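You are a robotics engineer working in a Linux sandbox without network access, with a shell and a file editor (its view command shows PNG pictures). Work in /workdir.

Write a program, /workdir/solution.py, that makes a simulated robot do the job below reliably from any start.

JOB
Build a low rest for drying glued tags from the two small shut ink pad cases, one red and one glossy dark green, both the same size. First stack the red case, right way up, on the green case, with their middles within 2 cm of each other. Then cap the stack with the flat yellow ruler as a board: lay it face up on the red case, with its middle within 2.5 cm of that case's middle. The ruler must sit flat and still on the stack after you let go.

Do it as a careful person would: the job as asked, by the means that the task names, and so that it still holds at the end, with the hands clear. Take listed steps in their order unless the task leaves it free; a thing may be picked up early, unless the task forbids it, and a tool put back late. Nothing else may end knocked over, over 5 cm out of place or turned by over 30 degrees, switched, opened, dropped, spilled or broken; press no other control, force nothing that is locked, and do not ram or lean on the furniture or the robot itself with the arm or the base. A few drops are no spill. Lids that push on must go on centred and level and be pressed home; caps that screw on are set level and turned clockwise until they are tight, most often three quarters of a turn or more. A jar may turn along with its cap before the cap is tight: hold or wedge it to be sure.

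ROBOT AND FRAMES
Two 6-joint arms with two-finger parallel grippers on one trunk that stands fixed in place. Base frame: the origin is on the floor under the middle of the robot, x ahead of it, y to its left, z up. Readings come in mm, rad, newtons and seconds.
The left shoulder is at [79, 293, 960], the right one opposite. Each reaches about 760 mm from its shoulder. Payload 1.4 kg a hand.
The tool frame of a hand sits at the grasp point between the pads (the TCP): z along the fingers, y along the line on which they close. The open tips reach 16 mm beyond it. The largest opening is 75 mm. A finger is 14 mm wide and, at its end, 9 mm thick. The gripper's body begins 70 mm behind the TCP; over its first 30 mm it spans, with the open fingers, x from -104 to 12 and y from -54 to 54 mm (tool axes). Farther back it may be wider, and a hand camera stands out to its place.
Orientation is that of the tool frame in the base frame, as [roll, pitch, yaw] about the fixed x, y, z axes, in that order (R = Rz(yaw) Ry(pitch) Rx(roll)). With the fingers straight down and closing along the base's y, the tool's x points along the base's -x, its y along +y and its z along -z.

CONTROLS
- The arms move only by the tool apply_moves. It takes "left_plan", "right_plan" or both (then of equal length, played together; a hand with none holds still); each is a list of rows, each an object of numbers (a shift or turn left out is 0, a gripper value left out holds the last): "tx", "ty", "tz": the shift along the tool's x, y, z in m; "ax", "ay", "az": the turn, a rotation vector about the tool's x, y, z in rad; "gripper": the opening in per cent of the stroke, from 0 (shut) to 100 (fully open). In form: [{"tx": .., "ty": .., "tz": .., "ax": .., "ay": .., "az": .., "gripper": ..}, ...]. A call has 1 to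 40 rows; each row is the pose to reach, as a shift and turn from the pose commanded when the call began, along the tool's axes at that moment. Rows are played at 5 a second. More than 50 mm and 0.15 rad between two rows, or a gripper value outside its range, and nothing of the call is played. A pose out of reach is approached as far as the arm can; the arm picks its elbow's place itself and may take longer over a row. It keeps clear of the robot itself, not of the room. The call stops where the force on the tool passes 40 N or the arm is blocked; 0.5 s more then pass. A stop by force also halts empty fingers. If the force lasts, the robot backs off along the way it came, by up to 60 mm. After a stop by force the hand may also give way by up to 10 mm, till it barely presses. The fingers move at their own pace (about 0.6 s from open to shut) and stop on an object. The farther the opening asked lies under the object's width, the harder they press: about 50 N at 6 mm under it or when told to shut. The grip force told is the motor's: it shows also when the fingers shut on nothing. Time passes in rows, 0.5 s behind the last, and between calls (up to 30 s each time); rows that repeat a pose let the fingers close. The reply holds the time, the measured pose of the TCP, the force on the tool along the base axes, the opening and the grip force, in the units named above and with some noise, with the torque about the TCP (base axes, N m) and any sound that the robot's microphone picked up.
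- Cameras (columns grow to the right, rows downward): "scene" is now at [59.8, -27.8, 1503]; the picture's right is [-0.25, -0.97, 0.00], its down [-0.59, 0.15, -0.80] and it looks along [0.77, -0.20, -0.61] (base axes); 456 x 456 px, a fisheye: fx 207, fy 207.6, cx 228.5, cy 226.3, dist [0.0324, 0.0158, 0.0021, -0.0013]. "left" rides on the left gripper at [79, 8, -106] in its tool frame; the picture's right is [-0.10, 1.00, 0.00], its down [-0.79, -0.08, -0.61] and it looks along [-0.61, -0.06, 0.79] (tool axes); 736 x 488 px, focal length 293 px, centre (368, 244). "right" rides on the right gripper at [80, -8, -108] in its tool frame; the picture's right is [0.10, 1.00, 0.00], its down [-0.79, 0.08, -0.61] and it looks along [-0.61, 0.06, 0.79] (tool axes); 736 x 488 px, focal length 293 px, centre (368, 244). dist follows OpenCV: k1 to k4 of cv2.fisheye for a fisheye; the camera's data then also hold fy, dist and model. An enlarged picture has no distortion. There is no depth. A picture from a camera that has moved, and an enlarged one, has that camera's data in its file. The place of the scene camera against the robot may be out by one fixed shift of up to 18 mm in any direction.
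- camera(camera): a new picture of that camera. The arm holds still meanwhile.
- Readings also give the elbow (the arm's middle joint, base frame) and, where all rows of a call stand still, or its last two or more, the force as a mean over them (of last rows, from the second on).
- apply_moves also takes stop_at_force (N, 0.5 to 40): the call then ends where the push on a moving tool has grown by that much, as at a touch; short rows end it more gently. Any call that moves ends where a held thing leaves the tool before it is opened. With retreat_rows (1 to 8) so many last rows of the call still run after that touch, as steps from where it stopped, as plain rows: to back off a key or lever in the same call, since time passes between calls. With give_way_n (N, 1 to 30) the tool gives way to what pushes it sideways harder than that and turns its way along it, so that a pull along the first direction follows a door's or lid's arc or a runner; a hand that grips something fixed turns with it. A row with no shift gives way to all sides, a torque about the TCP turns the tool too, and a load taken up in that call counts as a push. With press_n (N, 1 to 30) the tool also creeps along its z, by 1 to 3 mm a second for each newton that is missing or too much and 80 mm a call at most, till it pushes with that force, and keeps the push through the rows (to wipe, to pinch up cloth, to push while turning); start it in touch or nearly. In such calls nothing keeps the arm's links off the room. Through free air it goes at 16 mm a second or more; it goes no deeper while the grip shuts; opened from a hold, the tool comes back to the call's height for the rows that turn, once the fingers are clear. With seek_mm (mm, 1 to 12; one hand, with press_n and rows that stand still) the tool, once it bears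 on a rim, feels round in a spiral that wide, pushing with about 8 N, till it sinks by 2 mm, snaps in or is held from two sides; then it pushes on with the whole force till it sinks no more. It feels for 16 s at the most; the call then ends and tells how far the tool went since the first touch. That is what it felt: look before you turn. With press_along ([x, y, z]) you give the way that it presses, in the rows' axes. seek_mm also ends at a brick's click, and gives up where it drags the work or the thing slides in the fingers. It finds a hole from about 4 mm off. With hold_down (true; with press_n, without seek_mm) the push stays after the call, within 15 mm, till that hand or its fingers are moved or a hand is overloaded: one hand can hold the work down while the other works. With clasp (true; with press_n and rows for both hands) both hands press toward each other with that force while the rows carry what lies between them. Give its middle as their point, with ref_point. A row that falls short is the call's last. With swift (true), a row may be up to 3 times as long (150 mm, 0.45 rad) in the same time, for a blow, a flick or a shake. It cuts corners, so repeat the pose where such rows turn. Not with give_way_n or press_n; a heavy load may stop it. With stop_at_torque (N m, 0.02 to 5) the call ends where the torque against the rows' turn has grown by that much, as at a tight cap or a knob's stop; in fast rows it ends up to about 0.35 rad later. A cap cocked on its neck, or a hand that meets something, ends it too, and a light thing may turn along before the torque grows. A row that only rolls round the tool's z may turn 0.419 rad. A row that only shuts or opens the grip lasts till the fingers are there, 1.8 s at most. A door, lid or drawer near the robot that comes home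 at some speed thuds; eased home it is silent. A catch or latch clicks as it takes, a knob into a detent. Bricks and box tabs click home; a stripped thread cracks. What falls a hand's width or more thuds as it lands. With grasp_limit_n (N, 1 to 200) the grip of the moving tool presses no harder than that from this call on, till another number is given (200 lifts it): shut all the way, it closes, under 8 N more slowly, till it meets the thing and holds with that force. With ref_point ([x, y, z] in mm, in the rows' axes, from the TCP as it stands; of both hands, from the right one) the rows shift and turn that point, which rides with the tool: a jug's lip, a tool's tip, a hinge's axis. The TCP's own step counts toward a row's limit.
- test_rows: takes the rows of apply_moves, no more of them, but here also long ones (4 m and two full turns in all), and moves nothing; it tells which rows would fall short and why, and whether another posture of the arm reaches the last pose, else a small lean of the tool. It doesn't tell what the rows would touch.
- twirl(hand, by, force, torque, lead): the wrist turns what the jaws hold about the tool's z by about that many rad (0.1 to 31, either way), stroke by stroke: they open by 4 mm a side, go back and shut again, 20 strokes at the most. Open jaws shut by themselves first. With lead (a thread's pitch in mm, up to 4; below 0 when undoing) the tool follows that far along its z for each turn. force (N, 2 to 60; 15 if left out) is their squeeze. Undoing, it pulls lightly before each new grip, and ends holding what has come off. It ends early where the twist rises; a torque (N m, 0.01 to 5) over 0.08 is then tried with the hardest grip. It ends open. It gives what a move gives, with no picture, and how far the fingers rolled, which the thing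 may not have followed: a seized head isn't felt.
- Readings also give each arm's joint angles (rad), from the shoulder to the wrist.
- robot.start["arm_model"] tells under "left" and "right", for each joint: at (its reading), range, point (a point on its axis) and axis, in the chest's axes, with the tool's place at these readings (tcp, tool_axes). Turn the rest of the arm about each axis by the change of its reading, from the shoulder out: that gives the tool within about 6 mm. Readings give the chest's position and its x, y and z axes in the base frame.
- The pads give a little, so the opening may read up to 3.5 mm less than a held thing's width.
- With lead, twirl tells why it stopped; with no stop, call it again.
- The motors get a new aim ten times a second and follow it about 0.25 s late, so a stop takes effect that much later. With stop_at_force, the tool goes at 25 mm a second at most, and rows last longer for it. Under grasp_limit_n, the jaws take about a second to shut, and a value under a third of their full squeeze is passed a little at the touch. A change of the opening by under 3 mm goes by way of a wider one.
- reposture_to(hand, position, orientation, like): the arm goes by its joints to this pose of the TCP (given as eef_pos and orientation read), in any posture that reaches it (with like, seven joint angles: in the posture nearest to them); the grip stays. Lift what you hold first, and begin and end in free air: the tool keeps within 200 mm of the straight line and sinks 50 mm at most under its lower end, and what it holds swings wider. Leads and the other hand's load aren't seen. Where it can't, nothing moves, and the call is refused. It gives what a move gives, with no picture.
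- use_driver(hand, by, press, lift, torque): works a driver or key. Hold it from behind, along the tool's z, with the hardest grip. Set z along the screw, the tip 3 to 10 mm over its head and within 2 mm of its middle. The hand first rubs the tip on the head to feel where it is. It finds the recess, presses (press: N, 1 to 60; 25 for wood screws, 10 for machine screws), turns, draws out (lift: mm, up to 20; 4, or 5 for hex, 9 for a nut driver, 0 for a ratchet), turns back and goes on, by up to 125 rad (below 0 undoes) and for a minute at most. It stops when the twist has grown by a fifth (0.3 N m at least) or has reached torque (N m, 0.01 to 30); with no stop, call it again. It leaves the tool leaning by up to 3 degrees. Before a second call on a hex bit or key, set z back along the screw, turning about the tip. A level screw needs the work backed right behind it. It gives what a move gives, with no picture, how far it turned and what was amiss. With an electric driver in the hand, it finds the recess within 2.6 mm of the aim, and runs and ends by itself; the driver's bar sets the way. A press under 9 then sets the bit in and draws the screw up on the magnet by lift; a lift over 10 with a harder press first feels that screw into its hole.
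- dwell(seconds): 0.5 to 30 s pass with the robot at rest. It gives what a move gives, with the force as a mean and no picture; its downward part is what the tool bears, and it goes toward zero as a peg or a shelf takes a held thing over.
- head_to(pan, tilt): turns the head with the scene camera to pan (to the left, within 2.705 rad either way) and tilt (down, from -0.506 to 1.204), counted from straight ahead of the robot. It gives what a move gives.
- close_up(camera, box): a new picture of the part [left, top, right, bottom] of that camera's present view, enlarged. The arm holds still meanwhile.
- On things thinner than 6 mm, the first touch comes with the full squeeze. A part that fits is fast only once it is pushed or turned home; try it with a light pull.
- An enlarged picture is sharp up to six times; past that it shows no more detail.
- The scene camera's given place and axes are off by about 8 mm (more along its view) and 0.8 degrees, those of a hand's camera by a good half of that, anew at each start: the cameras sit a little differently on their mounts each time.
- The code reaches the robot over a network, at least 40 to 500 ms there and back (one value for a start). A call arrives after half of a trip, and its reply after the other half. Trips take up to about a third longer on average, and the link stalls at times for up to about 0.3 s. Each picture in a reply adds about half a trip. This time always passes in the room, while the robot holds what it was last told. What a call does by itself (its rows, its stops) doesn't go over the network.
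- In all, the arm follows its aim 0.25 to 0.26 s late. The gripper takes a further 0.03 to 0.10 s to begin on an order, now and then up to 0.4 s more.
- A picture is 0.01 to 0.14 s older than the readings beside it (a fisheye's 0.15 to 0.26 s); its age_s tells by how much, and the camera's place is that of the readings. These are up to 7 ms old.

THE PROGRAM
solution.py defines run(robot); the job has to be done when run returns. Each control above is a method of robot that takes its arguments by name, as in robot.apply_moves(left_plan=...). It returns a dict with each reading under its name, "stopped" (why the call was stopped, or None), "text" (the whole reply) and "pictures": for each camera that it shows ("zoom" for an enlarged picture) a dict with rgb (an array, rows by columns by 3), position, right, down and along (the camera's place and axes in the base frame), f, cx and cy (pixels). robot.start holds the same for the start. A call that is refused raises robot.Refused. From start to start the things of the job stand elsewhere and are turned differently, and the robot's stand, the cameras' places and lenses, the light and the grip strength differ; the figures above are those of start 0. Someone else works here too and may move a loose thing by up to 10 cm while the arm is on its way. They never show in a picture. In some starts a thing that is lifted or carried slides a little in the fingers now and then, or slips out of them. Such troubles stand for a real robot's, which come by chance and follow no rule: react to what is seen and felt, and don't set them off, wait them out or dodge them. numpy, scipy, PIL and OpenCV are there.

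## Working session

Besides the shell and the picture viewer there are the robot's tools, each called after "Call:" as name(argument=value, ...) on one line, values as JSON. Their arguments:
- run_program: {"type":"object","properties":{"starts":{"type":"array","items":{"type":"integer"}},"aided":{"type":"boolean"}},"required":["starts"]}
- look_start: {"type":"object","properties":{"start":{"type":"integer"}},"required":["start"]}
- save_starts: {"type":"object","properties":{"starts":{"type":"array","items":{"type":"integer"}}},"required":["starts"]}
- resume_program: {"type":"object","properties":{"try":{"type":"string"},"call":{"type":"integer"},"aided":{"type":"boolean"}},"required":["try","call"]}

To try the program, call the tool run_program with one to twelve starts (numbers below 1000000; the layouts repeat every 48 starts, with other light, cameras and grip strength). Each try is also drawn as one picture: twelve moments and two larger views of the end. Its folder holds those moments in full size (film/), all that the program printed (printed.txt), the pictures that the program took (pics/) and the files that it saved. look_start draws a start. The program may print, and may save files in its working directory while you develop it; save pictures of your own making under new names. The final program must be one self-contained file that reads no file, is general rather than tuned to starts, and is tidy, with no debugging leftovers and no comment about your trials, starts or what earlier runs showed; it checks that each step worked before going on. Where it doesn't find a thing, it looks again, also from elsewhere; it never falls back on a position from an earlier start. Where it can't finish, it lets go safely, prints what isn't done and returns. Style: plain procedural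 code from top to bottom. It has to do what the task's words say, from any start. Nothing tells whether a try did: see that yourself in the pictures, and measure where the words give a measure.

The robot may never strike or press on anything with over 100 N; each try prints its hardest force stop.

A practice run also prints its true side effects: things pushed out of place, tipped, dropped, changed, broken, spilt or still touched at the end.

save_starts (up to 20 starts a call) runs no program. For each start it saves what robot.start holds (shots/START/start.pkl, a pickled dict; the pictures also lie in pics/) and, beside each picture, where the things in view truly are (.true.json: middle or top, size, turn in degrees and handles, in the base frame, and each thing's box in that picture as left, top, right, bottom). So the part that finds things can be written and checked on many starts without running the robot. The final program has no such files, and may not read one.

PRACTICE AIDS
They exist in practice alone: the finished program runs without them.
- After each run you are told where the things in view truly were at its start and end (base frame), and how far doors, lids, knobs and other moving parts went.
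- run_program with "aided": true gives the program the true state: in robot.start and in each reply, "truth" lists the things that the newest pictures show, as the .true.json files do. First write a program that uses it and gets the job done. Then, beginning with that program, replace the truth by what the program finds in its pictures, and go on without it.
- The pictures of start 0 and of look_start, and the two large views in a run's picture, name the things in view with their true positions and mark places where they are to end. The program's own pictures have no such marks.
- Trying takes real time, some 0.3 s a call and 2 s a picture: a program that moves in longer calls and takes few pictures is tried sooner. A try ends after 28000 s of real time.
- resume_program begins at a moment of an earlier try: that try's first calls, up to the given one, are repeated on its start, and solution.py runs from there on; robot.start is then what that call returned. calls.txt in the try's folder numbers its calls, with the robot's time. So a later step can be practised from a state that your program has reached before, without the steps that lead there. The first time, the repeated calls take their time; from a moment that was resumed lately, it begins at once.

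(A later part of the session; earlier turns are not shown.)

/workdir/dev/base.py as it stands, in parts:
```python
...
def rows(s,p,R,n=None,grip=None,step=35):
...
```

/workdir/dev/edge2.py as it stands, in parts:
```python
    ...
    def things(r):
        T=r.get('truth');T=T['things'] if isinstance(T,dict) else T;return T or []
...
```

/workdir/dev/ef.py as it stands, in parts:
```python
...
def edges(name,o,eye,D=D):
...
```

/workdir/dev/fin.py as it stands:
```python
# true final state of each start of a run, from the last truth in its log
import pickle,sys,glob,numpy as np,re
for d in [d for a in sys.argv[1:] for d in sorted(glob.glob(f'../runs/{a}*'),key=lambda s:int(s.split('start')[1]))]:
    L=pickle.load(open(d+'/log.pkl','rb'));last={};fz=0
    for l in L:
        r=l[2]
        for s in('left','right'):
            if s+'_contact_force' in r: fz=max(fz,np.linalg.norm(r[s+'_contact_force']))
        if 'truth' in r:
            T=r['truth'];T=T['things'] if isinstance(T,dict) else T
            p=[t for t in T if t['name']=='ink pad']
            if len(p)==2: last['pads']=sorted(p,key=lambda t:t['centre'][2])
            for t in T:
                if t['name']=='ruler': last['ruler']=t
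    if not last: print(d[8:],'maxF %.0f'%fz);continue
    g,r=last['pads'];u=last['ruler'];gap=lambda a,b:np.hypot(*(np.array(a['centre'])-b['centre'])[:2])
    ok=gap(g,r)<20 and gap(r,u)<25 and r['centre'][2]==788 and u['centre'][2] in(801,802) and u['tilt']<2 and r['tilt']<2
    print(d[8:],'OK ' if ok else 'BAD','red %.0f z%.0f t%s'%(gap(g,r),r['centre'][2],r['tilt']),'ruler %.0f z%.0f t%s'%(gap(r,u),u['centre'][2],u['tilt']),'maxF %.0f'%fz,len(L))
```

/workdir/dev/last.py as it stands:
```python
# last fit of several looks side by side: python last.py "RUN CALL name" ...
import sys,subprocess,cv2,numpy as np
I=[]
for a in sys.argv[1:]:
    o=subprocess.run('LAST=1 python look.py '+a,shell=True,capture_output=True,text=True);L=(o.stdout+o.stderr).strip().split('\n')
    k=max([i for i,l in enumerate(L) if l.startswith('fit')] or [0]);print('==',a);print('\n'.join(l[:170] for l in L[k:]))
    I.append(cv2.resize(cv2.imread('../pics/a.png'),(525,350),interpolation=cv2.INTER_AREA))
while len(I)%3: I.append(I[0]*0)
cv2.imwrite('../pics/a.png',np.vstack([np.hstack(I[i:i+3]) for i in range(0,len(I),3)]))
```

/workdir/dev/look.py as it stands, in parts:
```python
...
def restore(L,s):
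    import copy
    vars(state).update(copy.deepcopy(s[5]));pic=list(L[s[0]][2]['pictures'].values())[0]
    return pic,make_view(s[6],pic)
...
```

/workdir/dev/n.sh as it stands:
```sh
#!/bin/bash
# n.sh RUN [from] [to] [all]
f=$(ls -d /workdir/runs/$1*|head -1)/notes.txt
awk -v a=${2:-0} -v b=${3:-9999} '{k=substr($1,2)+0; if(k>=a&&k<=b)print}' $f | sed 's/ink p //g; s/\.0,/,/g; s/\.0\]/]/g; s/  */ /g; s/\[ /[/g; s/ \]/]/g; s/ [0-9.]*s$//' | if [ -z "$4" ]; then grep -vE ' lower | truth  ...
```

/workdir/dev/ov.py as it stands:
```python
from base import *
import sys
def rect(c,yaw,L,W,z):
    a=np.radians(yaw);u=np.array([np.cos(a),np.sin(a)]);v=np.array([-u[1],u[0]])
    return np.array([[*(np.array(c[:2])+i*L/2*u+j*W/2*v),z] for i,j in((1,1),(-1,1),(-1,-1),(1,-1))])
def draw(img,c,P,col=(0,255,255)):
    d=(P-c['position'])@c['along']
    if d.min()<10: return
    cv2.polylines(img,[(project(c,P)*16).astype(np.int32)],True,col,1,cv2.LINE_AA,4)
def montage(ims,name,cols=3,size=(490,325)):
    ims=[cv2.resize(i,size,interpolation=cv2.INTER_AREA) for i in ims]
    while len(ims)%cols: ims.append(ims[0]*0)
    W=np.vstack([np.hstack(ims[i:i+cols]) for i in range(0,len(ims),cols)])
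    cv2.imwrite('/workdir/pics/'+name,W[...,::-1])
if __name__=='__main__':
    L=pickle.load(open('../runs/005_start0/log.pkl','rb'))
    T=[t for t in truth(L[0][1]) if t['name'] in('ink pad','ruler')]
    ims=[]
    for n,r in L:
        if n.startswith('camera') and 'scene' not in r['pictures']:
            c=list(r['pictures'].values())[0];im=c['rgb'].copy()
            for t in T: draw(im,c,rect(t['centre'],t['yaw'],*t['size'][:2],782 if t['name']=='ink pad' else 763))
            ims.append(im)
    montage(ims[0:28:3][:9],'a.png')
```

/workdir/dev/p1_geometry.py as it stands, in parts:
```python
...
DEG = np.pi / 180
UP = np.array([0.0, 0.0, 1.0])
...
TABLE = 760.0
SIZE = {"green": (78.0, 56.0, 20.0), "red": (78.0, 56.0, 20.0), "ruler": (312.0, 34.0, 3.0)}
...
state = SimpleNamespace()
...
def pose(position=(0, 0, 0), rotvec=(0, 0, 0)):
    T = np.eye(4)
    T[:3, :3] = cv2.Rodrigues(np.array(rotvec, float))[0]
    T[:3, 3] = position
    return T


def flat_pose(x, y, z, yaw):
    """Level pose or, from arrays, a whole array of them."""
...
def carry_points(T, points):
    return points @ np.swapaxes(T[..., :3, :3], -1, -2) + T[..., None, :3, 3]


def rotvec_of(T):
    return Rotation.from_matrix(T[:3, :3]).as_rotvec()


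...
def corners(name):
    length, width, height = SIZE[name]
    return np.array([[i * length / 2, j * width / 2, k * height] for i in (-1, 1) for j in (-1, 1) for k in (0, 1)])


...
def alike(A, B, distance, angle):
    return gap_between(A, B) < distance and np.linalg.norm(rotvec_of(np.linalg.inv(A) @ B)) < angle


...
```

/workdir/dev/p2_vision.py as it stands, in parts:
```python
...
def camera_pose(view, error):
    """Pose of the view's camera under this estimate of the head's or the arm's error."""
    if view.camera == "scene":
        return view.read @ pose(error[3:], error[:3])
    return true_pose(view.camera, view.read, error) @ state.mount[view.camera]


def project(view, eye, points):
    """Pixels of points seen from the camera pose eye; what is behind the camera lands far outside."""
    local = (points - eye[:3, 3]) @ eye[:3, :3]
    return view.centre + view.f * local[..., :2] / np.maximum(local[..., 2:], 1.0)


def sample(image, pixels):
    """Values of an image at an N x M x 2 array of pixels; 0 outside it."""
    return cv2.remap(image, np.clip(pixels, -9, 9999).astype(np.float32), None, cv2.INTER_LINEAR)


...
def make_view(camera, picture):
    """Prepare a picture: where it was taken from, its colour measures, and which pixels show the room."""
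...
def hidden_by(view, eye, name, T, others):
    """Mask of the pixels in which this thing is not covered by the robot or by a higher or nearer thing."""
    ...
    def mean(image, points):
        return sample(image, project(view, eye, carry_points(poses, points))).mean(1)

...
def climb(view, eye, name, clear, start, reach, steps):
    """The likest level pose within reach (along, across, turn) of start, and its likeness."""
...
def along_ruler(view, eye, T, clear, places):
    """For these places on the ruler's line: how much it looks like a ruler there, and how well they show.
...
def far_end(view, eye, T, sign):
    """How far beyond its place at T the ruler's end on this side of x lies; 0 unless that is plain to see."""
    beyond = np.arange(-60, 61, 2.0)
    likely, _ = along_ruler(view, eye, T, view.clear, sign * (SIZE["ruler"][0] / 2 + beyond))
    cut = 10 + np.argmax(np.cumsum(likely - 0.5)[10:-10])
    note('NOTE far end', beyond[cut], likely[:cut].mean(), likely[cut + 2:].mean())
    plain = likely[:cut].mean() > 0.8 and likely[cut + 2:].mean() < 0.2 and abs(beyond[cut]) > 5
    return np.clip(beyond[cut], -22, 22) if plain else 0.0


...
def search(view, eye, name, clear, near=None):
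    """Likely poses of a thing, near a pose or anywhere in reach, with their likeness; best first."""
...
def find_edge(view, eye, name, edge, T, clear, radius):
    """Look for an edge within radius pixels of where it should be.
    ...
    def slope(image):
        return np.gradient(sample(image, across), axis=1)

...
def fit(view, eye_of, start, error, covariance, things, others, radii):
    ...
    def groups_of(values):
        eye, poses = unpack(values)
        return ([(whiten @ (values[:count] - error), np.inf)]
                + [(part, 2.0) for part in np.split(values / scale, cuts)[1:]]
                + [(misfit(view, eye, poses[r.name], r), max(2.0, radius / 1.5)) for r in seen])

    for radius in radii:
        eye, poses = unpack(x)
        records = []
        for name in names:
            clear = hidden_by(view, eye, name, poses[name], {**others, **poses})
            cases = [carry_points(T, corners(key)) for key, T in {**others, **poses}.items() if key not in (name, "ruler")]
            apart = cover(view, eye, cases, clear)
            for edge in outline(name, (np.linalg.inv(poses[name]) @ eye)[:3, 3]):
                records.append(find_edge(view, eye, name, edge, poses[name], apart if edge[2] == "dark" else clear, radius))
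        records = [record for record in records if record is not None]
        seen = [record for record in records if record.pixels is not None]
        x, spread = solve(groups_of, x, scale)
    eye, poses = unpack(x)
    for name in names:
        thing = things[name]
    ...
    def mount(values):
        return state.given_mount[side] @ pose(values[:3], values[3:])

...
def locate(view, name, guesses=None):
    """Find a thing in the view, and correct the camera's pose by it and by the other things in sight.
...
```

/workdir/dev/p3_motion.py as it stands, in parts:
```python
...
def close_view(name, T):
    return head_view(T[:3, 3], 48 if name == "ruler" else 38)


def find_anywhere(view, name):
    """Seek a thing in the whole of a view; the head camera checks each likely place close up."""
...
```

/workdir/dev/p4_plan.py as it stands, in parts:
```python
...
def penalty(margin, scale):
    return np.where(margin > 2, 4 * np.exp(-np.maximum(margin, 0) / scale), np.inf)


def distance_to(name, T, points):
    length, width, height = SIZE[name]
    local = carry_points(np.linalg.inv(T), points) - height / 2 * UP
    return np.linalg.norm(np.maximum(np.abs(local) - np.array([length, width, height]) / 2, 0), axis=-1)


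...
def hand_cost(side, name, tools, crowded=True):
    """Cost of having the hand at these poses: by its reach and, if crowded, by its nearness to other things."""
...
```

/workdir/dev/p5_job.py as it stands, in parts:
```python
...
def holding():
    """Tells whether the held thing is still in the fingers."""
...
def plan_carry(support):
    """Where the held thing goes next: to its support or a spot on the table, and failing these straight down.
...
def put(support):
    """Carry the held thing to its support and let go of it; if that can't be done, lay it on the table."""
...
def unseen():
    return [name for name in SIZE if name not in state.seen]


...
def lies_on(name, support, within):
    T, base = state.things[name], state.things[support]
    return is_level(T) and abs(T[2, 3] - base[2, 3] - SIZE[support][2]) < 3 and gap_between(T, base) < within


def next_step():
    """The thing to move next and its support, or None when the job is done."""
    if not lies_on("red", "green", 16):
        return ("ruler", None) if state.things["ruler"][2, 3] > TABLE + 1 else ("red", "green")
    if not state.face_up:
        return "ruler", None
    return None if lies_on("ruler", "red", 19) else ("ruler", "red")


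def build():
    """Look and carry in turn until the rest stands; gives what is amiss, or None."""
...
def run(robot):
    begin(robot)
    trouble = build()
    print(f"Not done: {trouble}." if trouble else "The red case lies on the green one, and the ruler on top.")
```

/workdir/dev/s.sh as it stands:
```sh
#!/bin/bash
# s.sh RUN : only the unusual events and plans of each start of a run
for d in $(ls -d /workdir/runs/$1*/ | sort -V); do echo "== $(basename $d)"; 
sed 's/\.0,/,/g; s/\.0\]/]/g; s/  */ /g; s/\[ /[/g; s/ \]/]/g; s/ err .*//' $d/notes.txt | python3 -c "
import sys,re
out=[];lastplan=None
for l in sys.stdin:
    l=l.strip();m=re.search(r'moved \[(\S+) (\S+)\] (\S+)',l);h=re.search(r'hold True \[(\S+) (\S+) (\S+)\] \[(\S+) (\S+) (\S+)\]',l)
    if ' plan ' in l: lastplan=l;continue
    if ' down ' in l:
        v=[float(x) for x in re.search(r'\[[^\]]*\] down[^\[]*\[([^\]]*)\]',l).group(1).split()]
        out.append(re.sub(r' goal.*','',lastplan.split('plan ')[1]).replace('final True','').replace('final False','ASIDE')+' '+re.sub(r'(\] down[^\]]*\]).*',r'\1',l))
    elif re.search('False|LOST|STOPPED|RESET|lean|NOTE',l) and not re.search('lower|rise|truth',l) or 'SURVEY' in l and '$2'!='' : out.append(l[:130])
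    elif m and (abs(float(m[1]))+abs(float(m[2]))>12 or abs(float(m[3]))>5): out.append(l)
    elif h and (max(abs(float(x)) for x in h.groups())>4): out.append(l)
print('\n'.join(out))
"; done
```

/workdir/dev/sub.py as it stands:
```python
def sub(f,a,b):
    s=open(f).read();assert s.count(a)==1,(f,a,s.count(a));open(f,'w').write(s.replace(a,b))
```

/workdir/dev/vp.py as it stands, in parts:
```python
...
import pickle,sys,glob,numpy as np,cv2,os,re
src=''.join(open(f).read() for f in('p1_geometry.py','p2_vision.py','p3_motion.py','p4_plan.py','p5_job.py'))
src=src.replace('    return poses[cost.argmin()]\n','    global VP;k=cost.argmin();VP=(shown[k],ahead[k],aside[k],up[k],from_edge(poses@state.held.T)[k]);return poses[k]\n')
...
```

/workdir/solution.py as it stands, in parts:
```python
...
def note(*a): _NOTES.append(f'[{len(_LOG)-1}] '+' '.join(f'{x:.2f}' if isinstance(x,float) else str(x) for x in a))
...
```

```bash
cd /workdir/dev; python fin.py 025; ./s.sh 025 | cut -c1-170 | head -70;  ./n.sh 025_start156 66 120 all | grep -v lower | cut -c1-130
```

```text
025_start148 OK  red 2 z788 t0 ruler 4 z801 t0 maxF 15 111
025_start151 OK  red 4 z788 t0 ruler 4 z801 t0 maxF 11 112
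025_start155 OK  red 3 z788 t0 ruler 4 z801 t0 maxF 9 191
025_start156 OK  red 2 z788 t0 ruler 19 z801 t0 maxF 13 116
025_start157 OK  red 4 z788 t0 ruler 4 z801 t0 maxF 9 160
025_start158 OK  red 3 z788 t0 ruler 3 z801 t0 maxF 16 114
025_start163 OK  red 5 z788 t0 ruler 8 z801 t0 maxF 16 161
025_start166 OK  red 4 z788 t0 ruler 1 z801 t0 maxF 12 112
025_start174 OK  red 4 z788 t0 ruler 5 z801 t0 maxF 14 172
025_start195 OK  red 5 z788 t0 ruler 9 z801 t0 maxF 15 114
== 025_start148
right cost 2.0 tilt 50 back 13  [23] down False True [-0.6 0.1 -0.7]
right cost 0.3 tilt 51 back 13  [44] down True [-2.4 -1.2 -0.4]
left cost 1.6 tilt 47 back 36  [77] down True True [-1.2 -0.2 0.]
[89] NOTE far end 2.00 1.0 0.045723934
left cost 0.1 tilt 48 back 35  [96] down False [0.6 -0.4 -1.2]
== 025_start151
right cost 0.6 tilt 40 back 0  [25] down False True [-1.3 1.5 2.1]
right cost 0.1 tilt 40 back -1  [47] down True [-4. -1.3 -1.]
left cost 0.7 tilt 40 back 24  [79] down True True [-0.8 0.2 -0.9]
[91] NOTE far end 4.00 1.0 0.0003641447
left cost 0.0 tilt 41 back 24  [96] down False [-0.4 1. -0.2]
== 025_start155
right cost 0.7 tilt 40 back 0  [23] down False True [0.1 1.1 0.4]
[29] STOPPED stopped in row 4 (right hand): the held thing left the tool; the commanded pose is now the measured one
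[29] AIM RESET 61.98 False
[29] LOST 0.00
right cost 0.7 tilt 40 back 0  [56] down False True [2.6 0.9 2.4]
[63] hold False [0. 0. 0.] [0. -0. 0.] red sunk inf
[63] NOTE loose inf
[65] hold False [0. 0. 0.] [0. -0. 0.] red sunk inf
right cost 1.7 tilt 40 back 0 ASIDE [67] down True [-3.6 -2.9 -28.8]
[69] hold True [-2.6 0. -5.5] [0. 3. 0.] red sunk 5.6
right cost 0.7 tilt 40 back 0  [99] down False True [0. -0.7 1.5]
right cost 0.0 tilt 40 back -2  [120] down True [-2. -1.1 -0.4]
right cost 0.6 tilt 35 back 12  [155] down True True [-0.2 -0.7 0.3]
[166] look right red False
[167] NOTE far end 2.00 1.0 0.0857787
right cost 0.1 tilt 36 back 11  [176] down False [-1.4 0.4 -1.]
== 025_start156
right cost 0.8 tilt 40 back 4  [23] down False True [0.1 1.4 0.8]
right cost 0.1 tilt 40 back 7  [44] down True [-3.1 -1.8 -1.1]
[62] look right ruler False
[68] look right ruler True [438.9 174.6 760.] -144 moved [2.4 -94.7] -0.0
right cost 0.6 tilt 40 back 12  [85] down True True [-1. -0.5 -0.8]
[96] look right red False
[97] NOTE far end 40.00 0.89089394 0.12018257
right cost 0.1 tilt 41 back 11  [101] down False [-0.1 -0.6 -1.1]
[115] look scene ruler True [661.4 -118.8 800.] -156 moved [20.8 -0.7] 0.3
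== 025_start157
left cost 3.9 tilt 10 back 0 ASIDE [23] down False True [-2. 1.3 -1.]
left cost 3.9 tilt 10 back -1 ASIDE [43] down True [-0.1 0.2 2.2]
right cost 1.1 tilt 44 back 0  [71] down False True [1.7 1.5 -0.1]
right cost 0.0 tilt 44 back 0  [91] down True [-3.2 -0.7 -0.9]
right cost 0.6 tilt 40 back 12  [121] down True True [-1.2 -0.8 -1.7]
[132] look right red False
[133] NOTE far end 0.00 1.0 0.06829484
right cost 0.1 tilt 42 back 11  [145] down True [0.2 -0. -1.4]
== 025_start158
right cost 1.7 tilt 50 back 9  [23] down False True [1.3 1.1 0.1]
right cost 0.3 tilt 51 back 8  [44] down True [-2.9 -1.1 -0.2]
left cost 3.0 tilt 50 back 72  [77] down True True [1.2 1.2 0.3]
[79] hold False [0. 0. -0.] [0. -0. -0.] ruler sunk inf
[89] NOTE far end 6.00 1.0 0.084441304
left cost 0.2 tilt 51 back 72  [98] down False [-0.6 0.2 -1.]
== 025_start163
right cost 0.5 tilt 35 back 4  [23] down False True [-1.5 -0.3 0.4]
right cost 0.1 tilt 35 back 3  [44] down True [-3.6 -1.3 -1.2]
[65] look left ruler True [318. 214.7 760.] 118 moved [41.9 25.5] -0.6
[71] look left ruler False
[73] look left ruler True [303.4 235.9 760.] 119 moved [25.5 2.9] 0.8
left cost 0.6 tilt 35 back 12  [88] down True True [-0.2 -0. -0.7]
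[94] STOPPED stopped in row 6 (left hand): the held thing left the tool; the commanded pose is now the measured one
[94] AIM RESET 41.42 False
[94] LOST 0.00
left cost 0.6 tilt 35 back 12  [119] down True True [-0.4 -0.5 -0.7]
[131] NOTE far end 2.00 1.0 0.0
left cost 0.2 tilt 34 back 12  [146] down True [-2.3 0.4 -2.1]
== 025_start166
right cost 0.8 tilt 44 back 4  [22] down False True [-0.5 -0.6 0.]
[68] truth [661, -119, 788] -156.0 0 | [659, -119, 768] 56.0 0 | ruler [421, 165, 761] 38.0 0
[68] face right 0.11619552 0.74
[68] look right ruler True [438.9 174.6 760.] -144 moved [2.4 -94.7] -0.0 err [0.5 -2.1 3.9 -3.5] [4.3 23.4 1.]
[68] plan right cost 0.6 tilt 40 back 12 final True goal [681.3 -112.1 800.] -161
[70] truth [661, -119, 788] -156.0 0 | [659, -119, 768] 56.0 0 | ruler [421, 165, 761] 38.0 0
[70] face right 0.111322224 0.98
[70] look right ruler True [439.2 175.6 760.] -143 moved [-0.8 -0.7] 0.3 err [0.5 -2.1 3.9 -3.3] [4.2 23.1 0.3]
[70] plan right cost 0.6 tilt 40 back 12 final True goal [681.3 -112.1 800.] -161
[72] truth [661, -119, 788] -156.0 0 | [659, -119, 768] 56.0 0 | ruler [421, 165, 761] 38.0 0
[72] face right 0.14046499 0.73
[72] look right ruler True [439.2 175.5 760.] -143 moved [0. 0.1] 0.0 err [0.5 -2.1 3.9 -3.4] [4.2 23.2 -0.7]
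[84] truth [661, -119, 788] -156.0 0 | [659, -119, 768] 56.0 0 | ruler [421, 165, 761] 38.0 0
[84] look right ruler True [439.2 175.6 760.] -143 moved [0. -0.1] -0.1 err [0.6 -2.2 3.9 -3.4] [4.2 23. -1.1]
[85] down True True [-1. -0.5 -0.8] [1.4 0.2 -0.1]
[86] width 32.20
[87] truth [661, -119, 788] -156.0 0 | ruler [423, 167, 761] 38.0 0
[87] hold True [-0.1 0.2 -0.4] [0. -0.9 0.1] ruler sunk 0.3
[90] rise [1.2 2.7 -10.7] [-0.1 -0.5 0.1]
[92] truth [661, -119, 788] -156.0 0 | ruler [424, 168, 831] 38.0 0
[92] hold True [-0.1 -0.2 0.1] [-0. -0. 0.2] ruler sunk -0.1
[92] plan right cost 0.2 tilt 41 back 11 final True goal [681.3 -112.1 800.] -156
[94] truth [661, -119, 788] -156.0 0 | [659, -119, 768] 56.0 0 | ruler [653, -44, 843] 24.0 1
[94] hold True [-0. 0.1 -0.2] [0. -0.1 -0.1] ruler sunk 0.1
[94] look right red True [678.9 -111.8 780.] 24 moved [-2. 1.3] 0.0 err [0.5 -2.2 4.1 -3.6] [5.6 22.7 -0.1]
[94] plan right cost 0.1 tilt 41 back 11 final True goal [678.9 -111.8 800.] -156
[96] truth [661, -119, 788] -156.0 0 | [659, -119, 768] 56.0 0 | ruler [659, -121, 819] 24.0 0
[96] hold True [0. 0. 0.7] [-0. 0.2 0.1] ruler sunk -0.6
[96] look right red False err [0.5 -2.2 4.1 -3.6] [5.6 22.7 -0.1]
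[97] NOTE far end 40.00 0.89089394 0.12018257
[101] down False [-0.1 -0.6 -1.1]
[103] truth [661, -119, 788] -156.0 0 | [659, -119, 768] 56.0 0 | ruler [644, -127, 802] 25.0 2
[103] hold True [-0.1 0.1 0.4] [0. 0.8 -0.1] ruler sunk -0.5
[108] rise [-0.4 0.7 -11.8] [0.2 -0.1 -0.]
[110] truth [661, -119, 788] -156.0 0 | [659, -119, 768] 56.0 0 | ruler [644, -127, 801] 25.0 0
[110] face right 0.095866896 0.59
[110] look right ruler True [680.7 -111. 800.] -156 moved [0. 0.5] 0.2 err [0.5 -2.4 3.8 -3.6] [6. 21.9 0.8]
[115] face scene 0.15958752 1.00
[115] look scene ruler True [661.4 -118.8 800.] -156 moved [20.8 -0.7] 0.3 err [-0.3 0.4 -0.4] [-5.4 -3.2 -0.2]
[115] SURVEY [] gaps [0.7, 18.5]
```

```bash
cd /workdir/dev; cat > fe.py <<'E'
import sys
A=sys.argv[1:];sys.argv=['x']
from look import *
ims=[]
for a in A:
    r,k=a.split(':');k=int(k)
    d=glob.glob(f'../runs/{r}*')[0];L=pickle.load(open(d+'/log.pkl','rb'));S=pickle.load(open(d+'/snap.pkl','rb'))
    s=[s for s in S if s[0]<k][-1];restore(L,s);T=s[4]['ruler']
    pic=L[k][2]['pictures']['zoom'];v=make_view('scene',pic);eye=camera_pose(v,state.error['scene']);sign=-np.sign(state.held.T[0,0])
    beyond=np.arange(-60,61,2.);lk,_=along_ruler(v,eye,T,v.clear,sign*(156+beyond));print((lk*9.9).astype(int))
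    im=pic['rgb'].copy();cv2.polylines(im,[cv2.convexHull(project(v,eye,carry_points(T,corners('ruler'))).astype(np.int32))],True,(0,255,255),1)
    ims.append(im)
montage(ims,'a.png',len(ims),(700,700))
E
python fe.py 025_start156:97; grep -h 'far end' ../runs/02[345]*/notes.txt | awk '{printf "%d/%.2f/%.2f ", $5,$6,$7}'
```

```text
[9 9 9 9 9 9 9 9 9 9 9 9 9 9 9 9 9 9 9 9 9 9 9 9 9 9 9 9 9 9 9 6 4 4 5 2 3 5 7 8 8 8 9 9 8 9 9 8 8 8 8 6 6 3 0 0 0 0 0 0 0]
-2/1.00/0.04 0/1.00/0.05 2/1.00/0.00 2/1.00/0.02 4/1.00/0.06 2/1.00/0.13 2/1.00/0.02 4/1.00/0.02 -2/1.00/0.01 2/1.00/0.01 -2/1.00/0.01 4/1.00/0.08 0/1.00/0.03 0/1.00/0.09 2/1.00/0.00 0/1.00/0.03 -4/1.00/0.03 2/1.00/0.05 4/1.00/0.00 2/1.00/0.09 40/0.89/0.12 0/1.00/0.07 6/1.00/0.08 2/1.00/0.00 6/1.00/0.02 8/1.00/0.07 4/1.00/0.10 
```

View /workdir/pics/a.png

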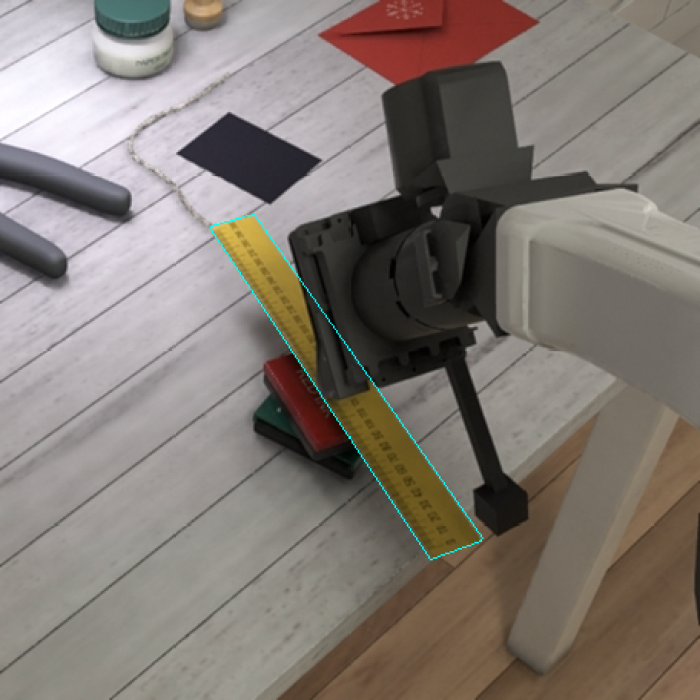

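```bash
cd /workdir/dev; python - <<'E'
from sub import sub
sub('p2_vision.py','likely[:cut].mean() > 0.8 and likely[cut + 2:].mean() < 0.2 and abs(beyond[cut]) > 5','likely[:cut - 1].min() > 0.8 and likely[cut + 2:].mean() < 0.2 and abs(beyond[cut]) > 7')
E
./s.sh 025 | cut -c1-170 | tail -n +71;  ./n.sh 025_start155 56 72 all | grep -v lower | cut -c1-130; python last.py "025_start155 63 held" "025_start155 65 held" "025_start155 69 held"
```

```text
right cost 0.1 tilt 44 back 4  [44] down True [-3. -0.6 -0.1]
right cost 1.2 tilt 44 back 0  [76] down True True [-0.8 -2.1 -0.2]
[87] look right red False
[88] NOTE far end 6.00 1.0 0.024920873
right cost 0.2 tilt 45 back -1  [97] down False [0.3 0.2 -0.5]
== 025_start174
right cost 3.2 tilt 50 back 22  [23] down False True [0.5 1.1 -0.2]
right cost 1.5 tilt 51 back 21  [45] down True [-2.2 -0.9 0.1]
[47] hold True [-6.6 -0. 1.7] [-0. -1.4 -0.] red sunk -0.2
left cost 4.8 tilt 20 back 0 ASIDE [79] down True True [-2.2 1.3 -1.3]
[86] hold True [-0. -0.9 4.4] [-2.3 3.6 1.] ruler sunk -4.5
left cost 4.8 tilt 17 back -3 ASIDE [100] down True [-1.3 0.4 -1.9]
[102] hold True [0. -0.5 2.2] [-0.1 4.6 0.8] ruler sunk -4.1
right cost 2.2 tilt 47 back 48  [132] down True True [0.5 0.1 -1.6]
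[143] look right red False
[144] NOTE far end 8.00 1.0 0.066182494
right cost 0.3 tilt 48 back 48  [157] down True [-1. -0.3 -1.6]
== 025_start195
right cost 1.4 tilt 50 back 4  [23] down False True [1.4 -0.3 -0.4]
right cost 0.2 tilt 50 back 4  [44] down True [-2.7 -0.7 -0.8]
left cost 1.7 tilt 47 back 48  [76] down True True [-1.7 -0.1 -1.9]
[88] NOTE far end 4.00 1.0 0.101792306
left cost 0.1 tilt 51 back 47  [99] down False [-2.1 0.8 -1.2]
[56] truth [421, -23, 768] 95.0 0 | [652, -115, 768] 137.0 0 | ruler [363, 187, 761] -87.0 0
[56] look right red True [404.8 -38.4 760.] 96 moved [0.1 0.] -0.2 err [0.8 1.6 2.2 -1.] [-6.7 -13.3 -2.7]
[56] down False True [2.6 0.9 2.4] [-2. -2.7 -1.4]
[57] width 55.30
[58] truth [418, -23, 768] 95.0 0 | [652, -115, 768] 137.0 0 | ruler [363, 187, 761] -87.0 0
[58] hold True [-0.2 0. -0.5] [0. 0. 0.] red sunk 0.5
[61] rise [0.8 1. -11.4] [0.1 -0.2 -0.2]
[63] truth [417, -28, 787] 94.0 25 | [652, -115, 768] 137.0 0 | ruler [363, 187, 761] -87.0 0 | red i [420, -22, 801] 12.2 
[63] hold False [0. 0. 0.] [0. -0. 0.] red sunk inf
[63] NOTE loose inf
[63] plan right cost 1.7 tilt 40 back 0 final False goal [404.8 -38.4 760.] 96
[65] truth [424, -22, 781] 93.0 21 | [652, -115, 768] 137.0 0 | ruler [363, 187, 761] -87.0 0 | red i [426, -18, 792] 3.7 
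[65] hold False [0. 0. 0.] [0. -0. 0.] red sunk inf
[67] down True [-3.6 -2.9 -28.8]
[69] truth [424, -22, 781] 93.0 20 | [652, -115, 768] 137.0 0 | ruler [363, 187, 761] -87.0 0 | red i [425, -18, 792] 3.3 
[69] hold True [-2.6 0. -5.5] [0. 3. 0.] red sunk 5.6
== 025_start155 63 held
fit [] [-0.  0.  0.]
   red [ 6.8  0.  14.3] 0.0 1 7 like 0.33 merit 0.00 0 top:no top:no col[0.1 0.4] dar:no top:no dar[-0.8  1.4] dar:no
held False
== 025_start155 65 held
fit [] [-0. -0. -0.]
   red [ 6.9 -0.  19.7] 0.0 3 7 like 0.54 merit 0.00 0 top:no top:no col:no dar[-1.9  0.3] top[-0.3 -1.4] dar[-0.9  0.4] dar[1.4 1.4]
held False
== 025_start155 69 held
fit [] [-0. -0. -0.]
   red [ 8.2 -0.  20.7] -0.0 3 4 like 0.55 merit 0.82 [0.3400000035762787, 0.8899999856948853] top:no top:no col[-1.3  4. ] dar[-1.4  0.4] top:no dar[-0.7  0.2] dar[1.4 1
held True
```

View /workdir/pics/a.png

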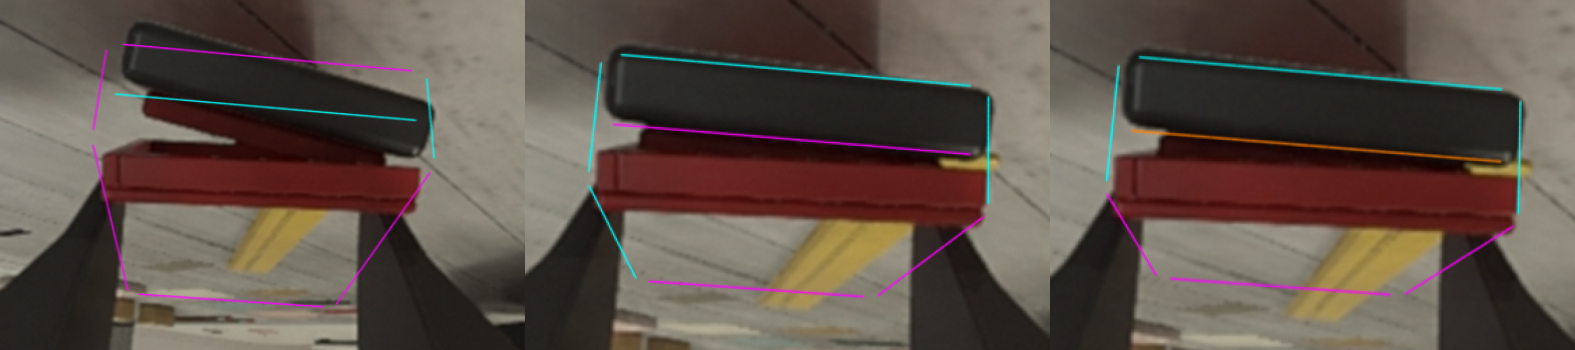

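```bash
cd /workdir/dev; cat > final.py <<'E'
import re,ast,sys
src=''.join(open(f).read() for f in('p1_geometry.py','p2_vision.py','p3_motion.py','p4_plan.py','p5_job.py'))
out=''.join(l for l in src.splitlines(True) if not re.match(r'\s*(if loose: )?note\(|\s*thing\.dbg',l))
assert 'note(' not in out and 'dbg' not in out and 'truth' not in out
open(sys.argv[1] if len(sys.argv)>1 else '../solution.py','w').write(out)
t=ast.parse(out)
loads={n.id for n in ast.walk(t) if isinstance(n,ast.Name) and isinstance(n.ctx,ast.Load)}
for n in t.body:
    if isinstance(n,ast.FunctionDef):
        if n.name not in loads and n.name!='run': print('unused def',n.name)
        ld={m.id for m in ast.walk(n) if isinstance(m,ast.Name) and isinstance(m.ctx,ast.Load)}
        for m in ast.walk(n):
            if isinstance(m,ast.Name) and isinstance(m.ctx,ast.Store) and m.id not in ld and m.id!='_': print('unused local',n.name,m.id)
            if isinstance(m,ast.arg) and m.arg not in ld: print('unused arg',n.name,m.arg)
    if isinstance(n,ast.Assign):
        for m in ast.walk(n):
            if isinstance(m,ast.Name) and isinstance(m.ctx,ast.Store) and m.id not in loads: print('unused',m.id)
st={n.attr for n in ast.walk(t) if isinstance(n,ast.Attribute) and isinstance(n.ctx,ast.Store)}
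print('attrs never read',st-{n.attr for n in ast.walk(t) if isinstance(n,ast.Attribute) and isinstance(n.ctx,ast.Load)})
L=out.splitlines();print(len(L),'lines;',sum(len(l)>120 for l in L),'over 120')
E
python final.py /tmp/f.py; awk 'length>120{print NR": "$0}' /tmp/f.py
```

```text
attrs never read set()
1435 lines; 25 over 120
42: FINGER_BALLS = np.array([[3, 4, 11, 4], [-3, 4, 11, 4], [2, 6, -8, 6], [-15, 6, -10, 6], [-2, 10, -35, 10], [-33, 10, -35, 10]])
43: BODY_BALLS = np.array([[x, y, -84, 18] for x in (-88, -46, -4) for y in (-38, 0, 38)] + [[80, y, -107, 16] for y in (-8, 8)])
320:         score -= 0.2 * np.where(facing > 0, mean(solid, line + 5 * normal), mean(solid, line + 4 * normal + SIZE[name][2] * UP))
323:             walls += facing * (0.6 * mean(dark, line + 5 * UP) + 0.4 * mean(colour, line + 16 * UP) - 0.2 * mean(dark, past_ends))
347:     colour, tint, light, shown = (sample(image, pixels) for image in (view.colour["ruler"], view.tint["ruler"], view.light, clear))
418:                 found.append(climb(view, eye, name, clear, flat_pose(*middle, TABLE, yaw), (40, 40, 24 * DEG), (11, 11, 5)))
467:     """Points of an edge, and their pixels, spread evenly over what the picture shows of it; None if that is too little."""
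506:         strength = np.maximum(np.maximum(-slope(np.minimum(view.tint[name], 0.4)) / 0.05, -1.5 * slope(view.face[name])), 0)
508:         strength = np.maximum(-slope(np.maximum(view.tint[name], view.blinding)), 0) / 0.1 + 1.5 * np.maximum(-slope(view.glare), 0)
558:         weights = np.concatenate([np.full(len(part), 1 / (1 + part @ part / tolerance ** 2)) for part, tolerance in groups])
602:             cases = [carry_points(T, corners(key)) for key, T in {**others, **poses}.items() if key not in (name, "ruler")]
605:                 records.append(find_edge(view, eye, name, edge, poses[name], apart if edge[2] == "dark" else clear, radius))
634:         records = [find_edge(view, mount(x), None, edge, np.eye(4), everywhere, radius) for edge in edges[2 * (radius > 12):]]
654:     return SimpleNamespace(T=T, expected=expected, spread=np.array([shift, shift, 3 * give, 4 * DEG * give, 3 * DEG * give, turn]))
788:         plausible = alike(np.linalg.inv(held.taken) @ thing.T, np.eye(4), 30, 35 * DEG) and (held.name == "red" or sunk > -5)
824:             rows.append(dict(zip(("tx", "ty", "tz", "ax", "ay", "az"), np.r_[step[:3, 3] / 1000, rotvec_of(step)].tolist())))
971:     found = [T for score, T in search(view, camera_pose(view, state.error[view.camera]), name, view.clear) if score > 0.3]
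1028:         fingers = [np.c_[finger_points(FINGER_BALLS[:, :3], OPENING[name], sign), FINGER_BALLS[:, 3]] for sign in (-1, 1)]
1035:                 cost[reached] += penalty((distance_to(other, T, points) - balls[:, 3]).min(-1) + 2 + 6 * underneath, 5.0)
1101:         total = costs + (goal_costs + 0.2 * swing)[:, None] + hand_cost(side, name, goals[:, None] @ options, crowded=not final)
1127:         taking = pose((along, 5 * sign, 0), (sign * np.pi / 2, 0, 0)) @ pose(rotvec=(0, lean, 0)) @ pose(rotvec=flip * UP)
1128:         rulers = [spots @ pose(height * UP, (sign * roll * DEG, 0, 0)) for height, roll in ((50, 45), (55, 90), (30, 130))]
1151:     shown = sum(sample(clear, project(lens, eye, carry_points(np.linalg.inv(poses) @ state.things[name], points))).mean(1)
1326:             plan = plan_carry(support if found and (support == "green" or state.things[support][2, 3] > TABLE + 10) else None)
1375:                 if name in unseen() and not (name in state.things and locate(close_view(name, state.things[name]), name)):
```

```bash
cd /workdir/dev; cat > wrap.py <<'E'
import glob
def sub(old,new):
    hit=[f for f in('p1_geometry.py','p2_vision.py','p3_motion.py','p4_plan.py','p5_job.py') if old in open(f).read()]
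    assert len(hit)==1,(old,hit);s=open(hit[0]).read();assert s.count(old)==1,old;open(hit[0],'w').write(s.replace(old,new))
sub('''[-15, 6, -10, 6], [-2, 10, -35, 10]''','''[-15, 6, -10, 6],
                         [-2, 10, -35, 10]''')
sub('''for y in (-38, 0, 38)] + [[80''','''for y in (-38, 0, 38)]
                      + [[80''')
sub('''        score -= 0.2 * np.where(facing > 0, mean(solid, line + 5 * normal), mean(solid, line + 4 * normal + SIZE[name][2] * UP))
''','''        before, behind = mean(solid, line + 5 * normal), mean(solid, line + 4 * normal + SIZE[name][2] * UP)
        score -= 0.2 * np.where(facing > 0, before, behind)
''')
sub('''            walls += facing * (0.6 * mean(dark, line + 5 * UP) + 0.4 * mean(colour, line + 16 * UP) - 0.2 * mean(dark, past_ends))
''','''            wall = 0.6 * mean(dark, line + 5 * UP) + 0.4 * mean(colour, line + 16 * UP) - 0.2 * mean(dark, past_ends)
            walls += facing * wall
''')
sub('''    colour, tint, light, shown = (sample(image, pixels) for image in (view.colour["ruler"], view.tint["ruler"], view.light, clear))
''','''    images = view.colour["ruler"], view.tint["ruler"], view.light, clear
    colour, tint, light, shown = (sample(image, pixels) for image in images)
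''')
sub('''                found.append(climb(view, eye, name, clear, flat_pose(*middle, TABLE, yaw), (40, 40, 24 * DEG), (11, 11, 5)))
''','''                start = flat_pose(*middle, TABLE, yaw)
                found.append(climb(view, eye, name, clear, start, (40, 40, 24 * DEG), (11, 11, 5)))
''')
sub('''spread evenly over what the picture shows of it; None if that is too little.''','''spread evenly over what shows of it; None if that is too little.''')
sub('''        strength = np.maximum(np.maximum(-slope(np.minimum(view.tint[name], 0.4)) / 0.05, -1.5 * slope(view.face[name])), 0)
''','''        strength = np.maximum(-slope(np.minimum(view.tint[name], 0.4)) / 0.05, -1.5 * slope(view.face[name])).clip(0)
''')
sub('''        strength = np.maximum(-slope(np.maximum(view.tint[name], view.blinding)), 0) / 0.1 + 1.5 * np.maximum(-slope(view.glare), 0)
''','''        strength = np.maximum(-slope(np.maximum(view.tint[name], view.blinding)), 0) / 0.1
        strength += 1.5 * np.maximum(-slope(view.glare), 0)
''')
sub('''np.full(len(part), 1 / (1 + part @ part / tolerance ** 2)) for part, tolerance in groups])''','''np.full(len(part), 1 / (1 + part @ part / tolerance ** 2))
                                  for part, tolerance in groups])''')
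sub('''        records = []
        for name in names:
            clear = hidden_by(view, eye, name, poses[name], {**others, **poses})
            cases = [carry_points(T, corners(key)) for key, T in {**others, **poses}.items() if key not in (name, "ruler")]
''','''        records, scene = [], {**others, **poses}
        for name in names:
            clear = hidden_by(view, eye, name, poses[name], scene)
            cases = [carry_points(T, corners(key)) for key, T in scene.items() if key not in (name, "ruler")]
''')
sub('''                records.append(find_edge(view, eye, name, edge, poses[name], apart if edge[2] == "dark" else clear, radius))
''','''                mask = apart if edge[2] == "dark" else clear
                records.append(find_edge(view, eye, name, edge, poses[name], mask, radius))
''')
sub('''        records = [find_edge(view, mount(x), None, edge, np.eye(4), everywhere, radius) for edge in edges[2 * (radius > 12):]]
''','''        used = edges[2:] if radius > 12 else edges
        records = [find_edge(view, mount(x), None, edge, np.eye(4), everywhere, radius) for edge in used]
''')
sub('''    return SimpleNamespace(T=T, expected=expected, spread=np.array([shift, shift, 3 * give, 4 * DEG * give, 3 * DEG * give, turn]))
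''','''    spread = np.array([shift, shift, 3 * give, 4 * DEG * give, 3 * DEG * give, turn])
    return SimpleNamespace(T=T, expected=expected, spread=spread)
''')
sub('''        plausible = alike(np.linalg.inv(held.taken) @ thing.T, np.eye(4), 30, 35 * DEG) and (held.name == "red" or sunk > -5)
''','''        slid = np.linalg.inv(held.taken) @ thing.T
        plausible = alike(slid, np.eye(4), 30, 35 * DEG) and (held.name == "red" or sunk > -5)
''')
sub('''            rows.append(dict(zip(("tx", "ty", "tz", "ax", "ay", "az"), np.r_[step[:3, 3] / 1000, rotvec_of(step)].tolist())))
''','''            values = np.r_[step[:3, 3] / 1000, rotvec_of(step)].tolist()
            rows.append(dict(zip(("tx", "ty", "tz", "ax", "ay", "az"), values)))
''')
sub('''    found = [T for score, T in search(view, camera_pose(view, state.error[view.camera]), name, view.clear) if score > 0.3]
''','''    eye = camera_pose(view, state.error[view.camera])
    found = [T for score, T in search(view, eye, name, view.clear) if score > 0.3]
''')
sub('''FINGER_BALLS[:, 3]] for sign in (-1, 1)]''','''FINGER_BALLS[:, 3]]
                   for sign in (-1, 1)]''')
sub('''                cost[reached] += penalty((distance_to(other, T, points) - balls[:, 3]).min(-1) + 2 + 6 * underneath, 5.0)
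''','''                clearance = (distance_to(other, T, points) - balls[:, 3]).min(-1)
                cost[reached] += penalty(clearance + 2 + 6 * underneath, 5.0)
''')
sub('''        total = costs + (goal_costs + 0.2 * swing)[:, None] + hand_cost(side, name, goals[:, None] @ options, crowded=not final)
''','''        ending = hand_cost(side, name, goals[:, None] @ options, crowded=not final)
        total = costs + (goal_costs + 0.2 * swing)[:, None] + ending
''')
sub('''        taking = pose((along, 5 * sign, 0), (sign * np.pi / 2, 0, 0)) @ pose(rotvec=(0, lean, 0)) @ pose(rotvec=flip * UP)
        rulers = [spots @ pose(height * UP, (sign * roll * DEG, 0, 0)) for height, roll in ((50, 45), (55, 90), (30, 130))]
''','''        pinch = pose((along, 5 * sign, 0), (sign * np.pi / 2, 0, 0))
        taking = pinch @ pose(rotvec=(0, lean, 0)) @ pose(rotvec=flip * UP)
        rulers = [spots @ pose(height * UP, (sign * roll * DEG, 0, 0))
                  for height, roll in ((50, 45), (55, 90), (30, 130))]
''')
sub('''    shown = sum(sample(clear, project(lens, eye, carry_points(np.linalg.inv(poses) @ state.things[name], points))).mean(1)
''','''    seen_as = np.linalg.inv(poses) @ state.things[name]
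    shown = sum(sample(clear, project(lens, eye, carry_points(seen_as, points))).mean(1)
''')
sub('''            plan = plan_carry(support if found and (support == "green" or state.things[support][2, 3] > TABLE + 10) else None)
''','''            ready = found and (support == "green" or state.things[support][2, 3] > TABLE + 10)
            plan = plan_carry(support if ready else None)
''')
sub('''                if name in unseen() and not (name in state.things and locate(close_view(name, state.things[name]), name)):
                    find_anywhere(view, name)
''','''                if name in unseen() and name in state.things:
                    locate(close_view(name, state.things[name]), name)
                if name in unseen():
                    find_anywhere(view, name)
''')
sub('''lies_on("ruler", "red", 19)''','''lies_on("ruler", "red", 18)''')
sub('''    trouble = build()
    print(f"Not done: {trouble}." if trouble else "The red case lies on the green one, and the ruler on top.")
''','''    try:
        trouble = build()
    except robot.Refused as refusal:
        trouble = f"a call was refused ({refusal})"
        if holding():
            put(None)
    if trouble is None:
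        print("The red case lies on the green one, and the ruler on top.")
    elif {"red", "green"} <= set(state.things) and lies_on("red", "green", 16):
        print(f"The cases are stacked, but the ruler is not in place on them: {trouble}.")
    else:
        print(f"The cases are not stacked and the ruler is not in place: {trouble}.")
''')
E
python wrap.py; python final.py /tmp/f.py; awk 'length>120{print NR": "$0}' /tmp/f.py; ./mk.sh p4_plan.py p5_job.py dbg.py; export OMP_NUM_THREADS=1; python reg.py 025_start148 025_start156 | cut -c1-150
```

```text
attrs never read set()
1468 lines; 0 over 120
025_start148: 30 looks, 0 failed
025_start156: 31 looks, 2 failed
  62 right ruler was False now False 
  96 right red was False now False
```

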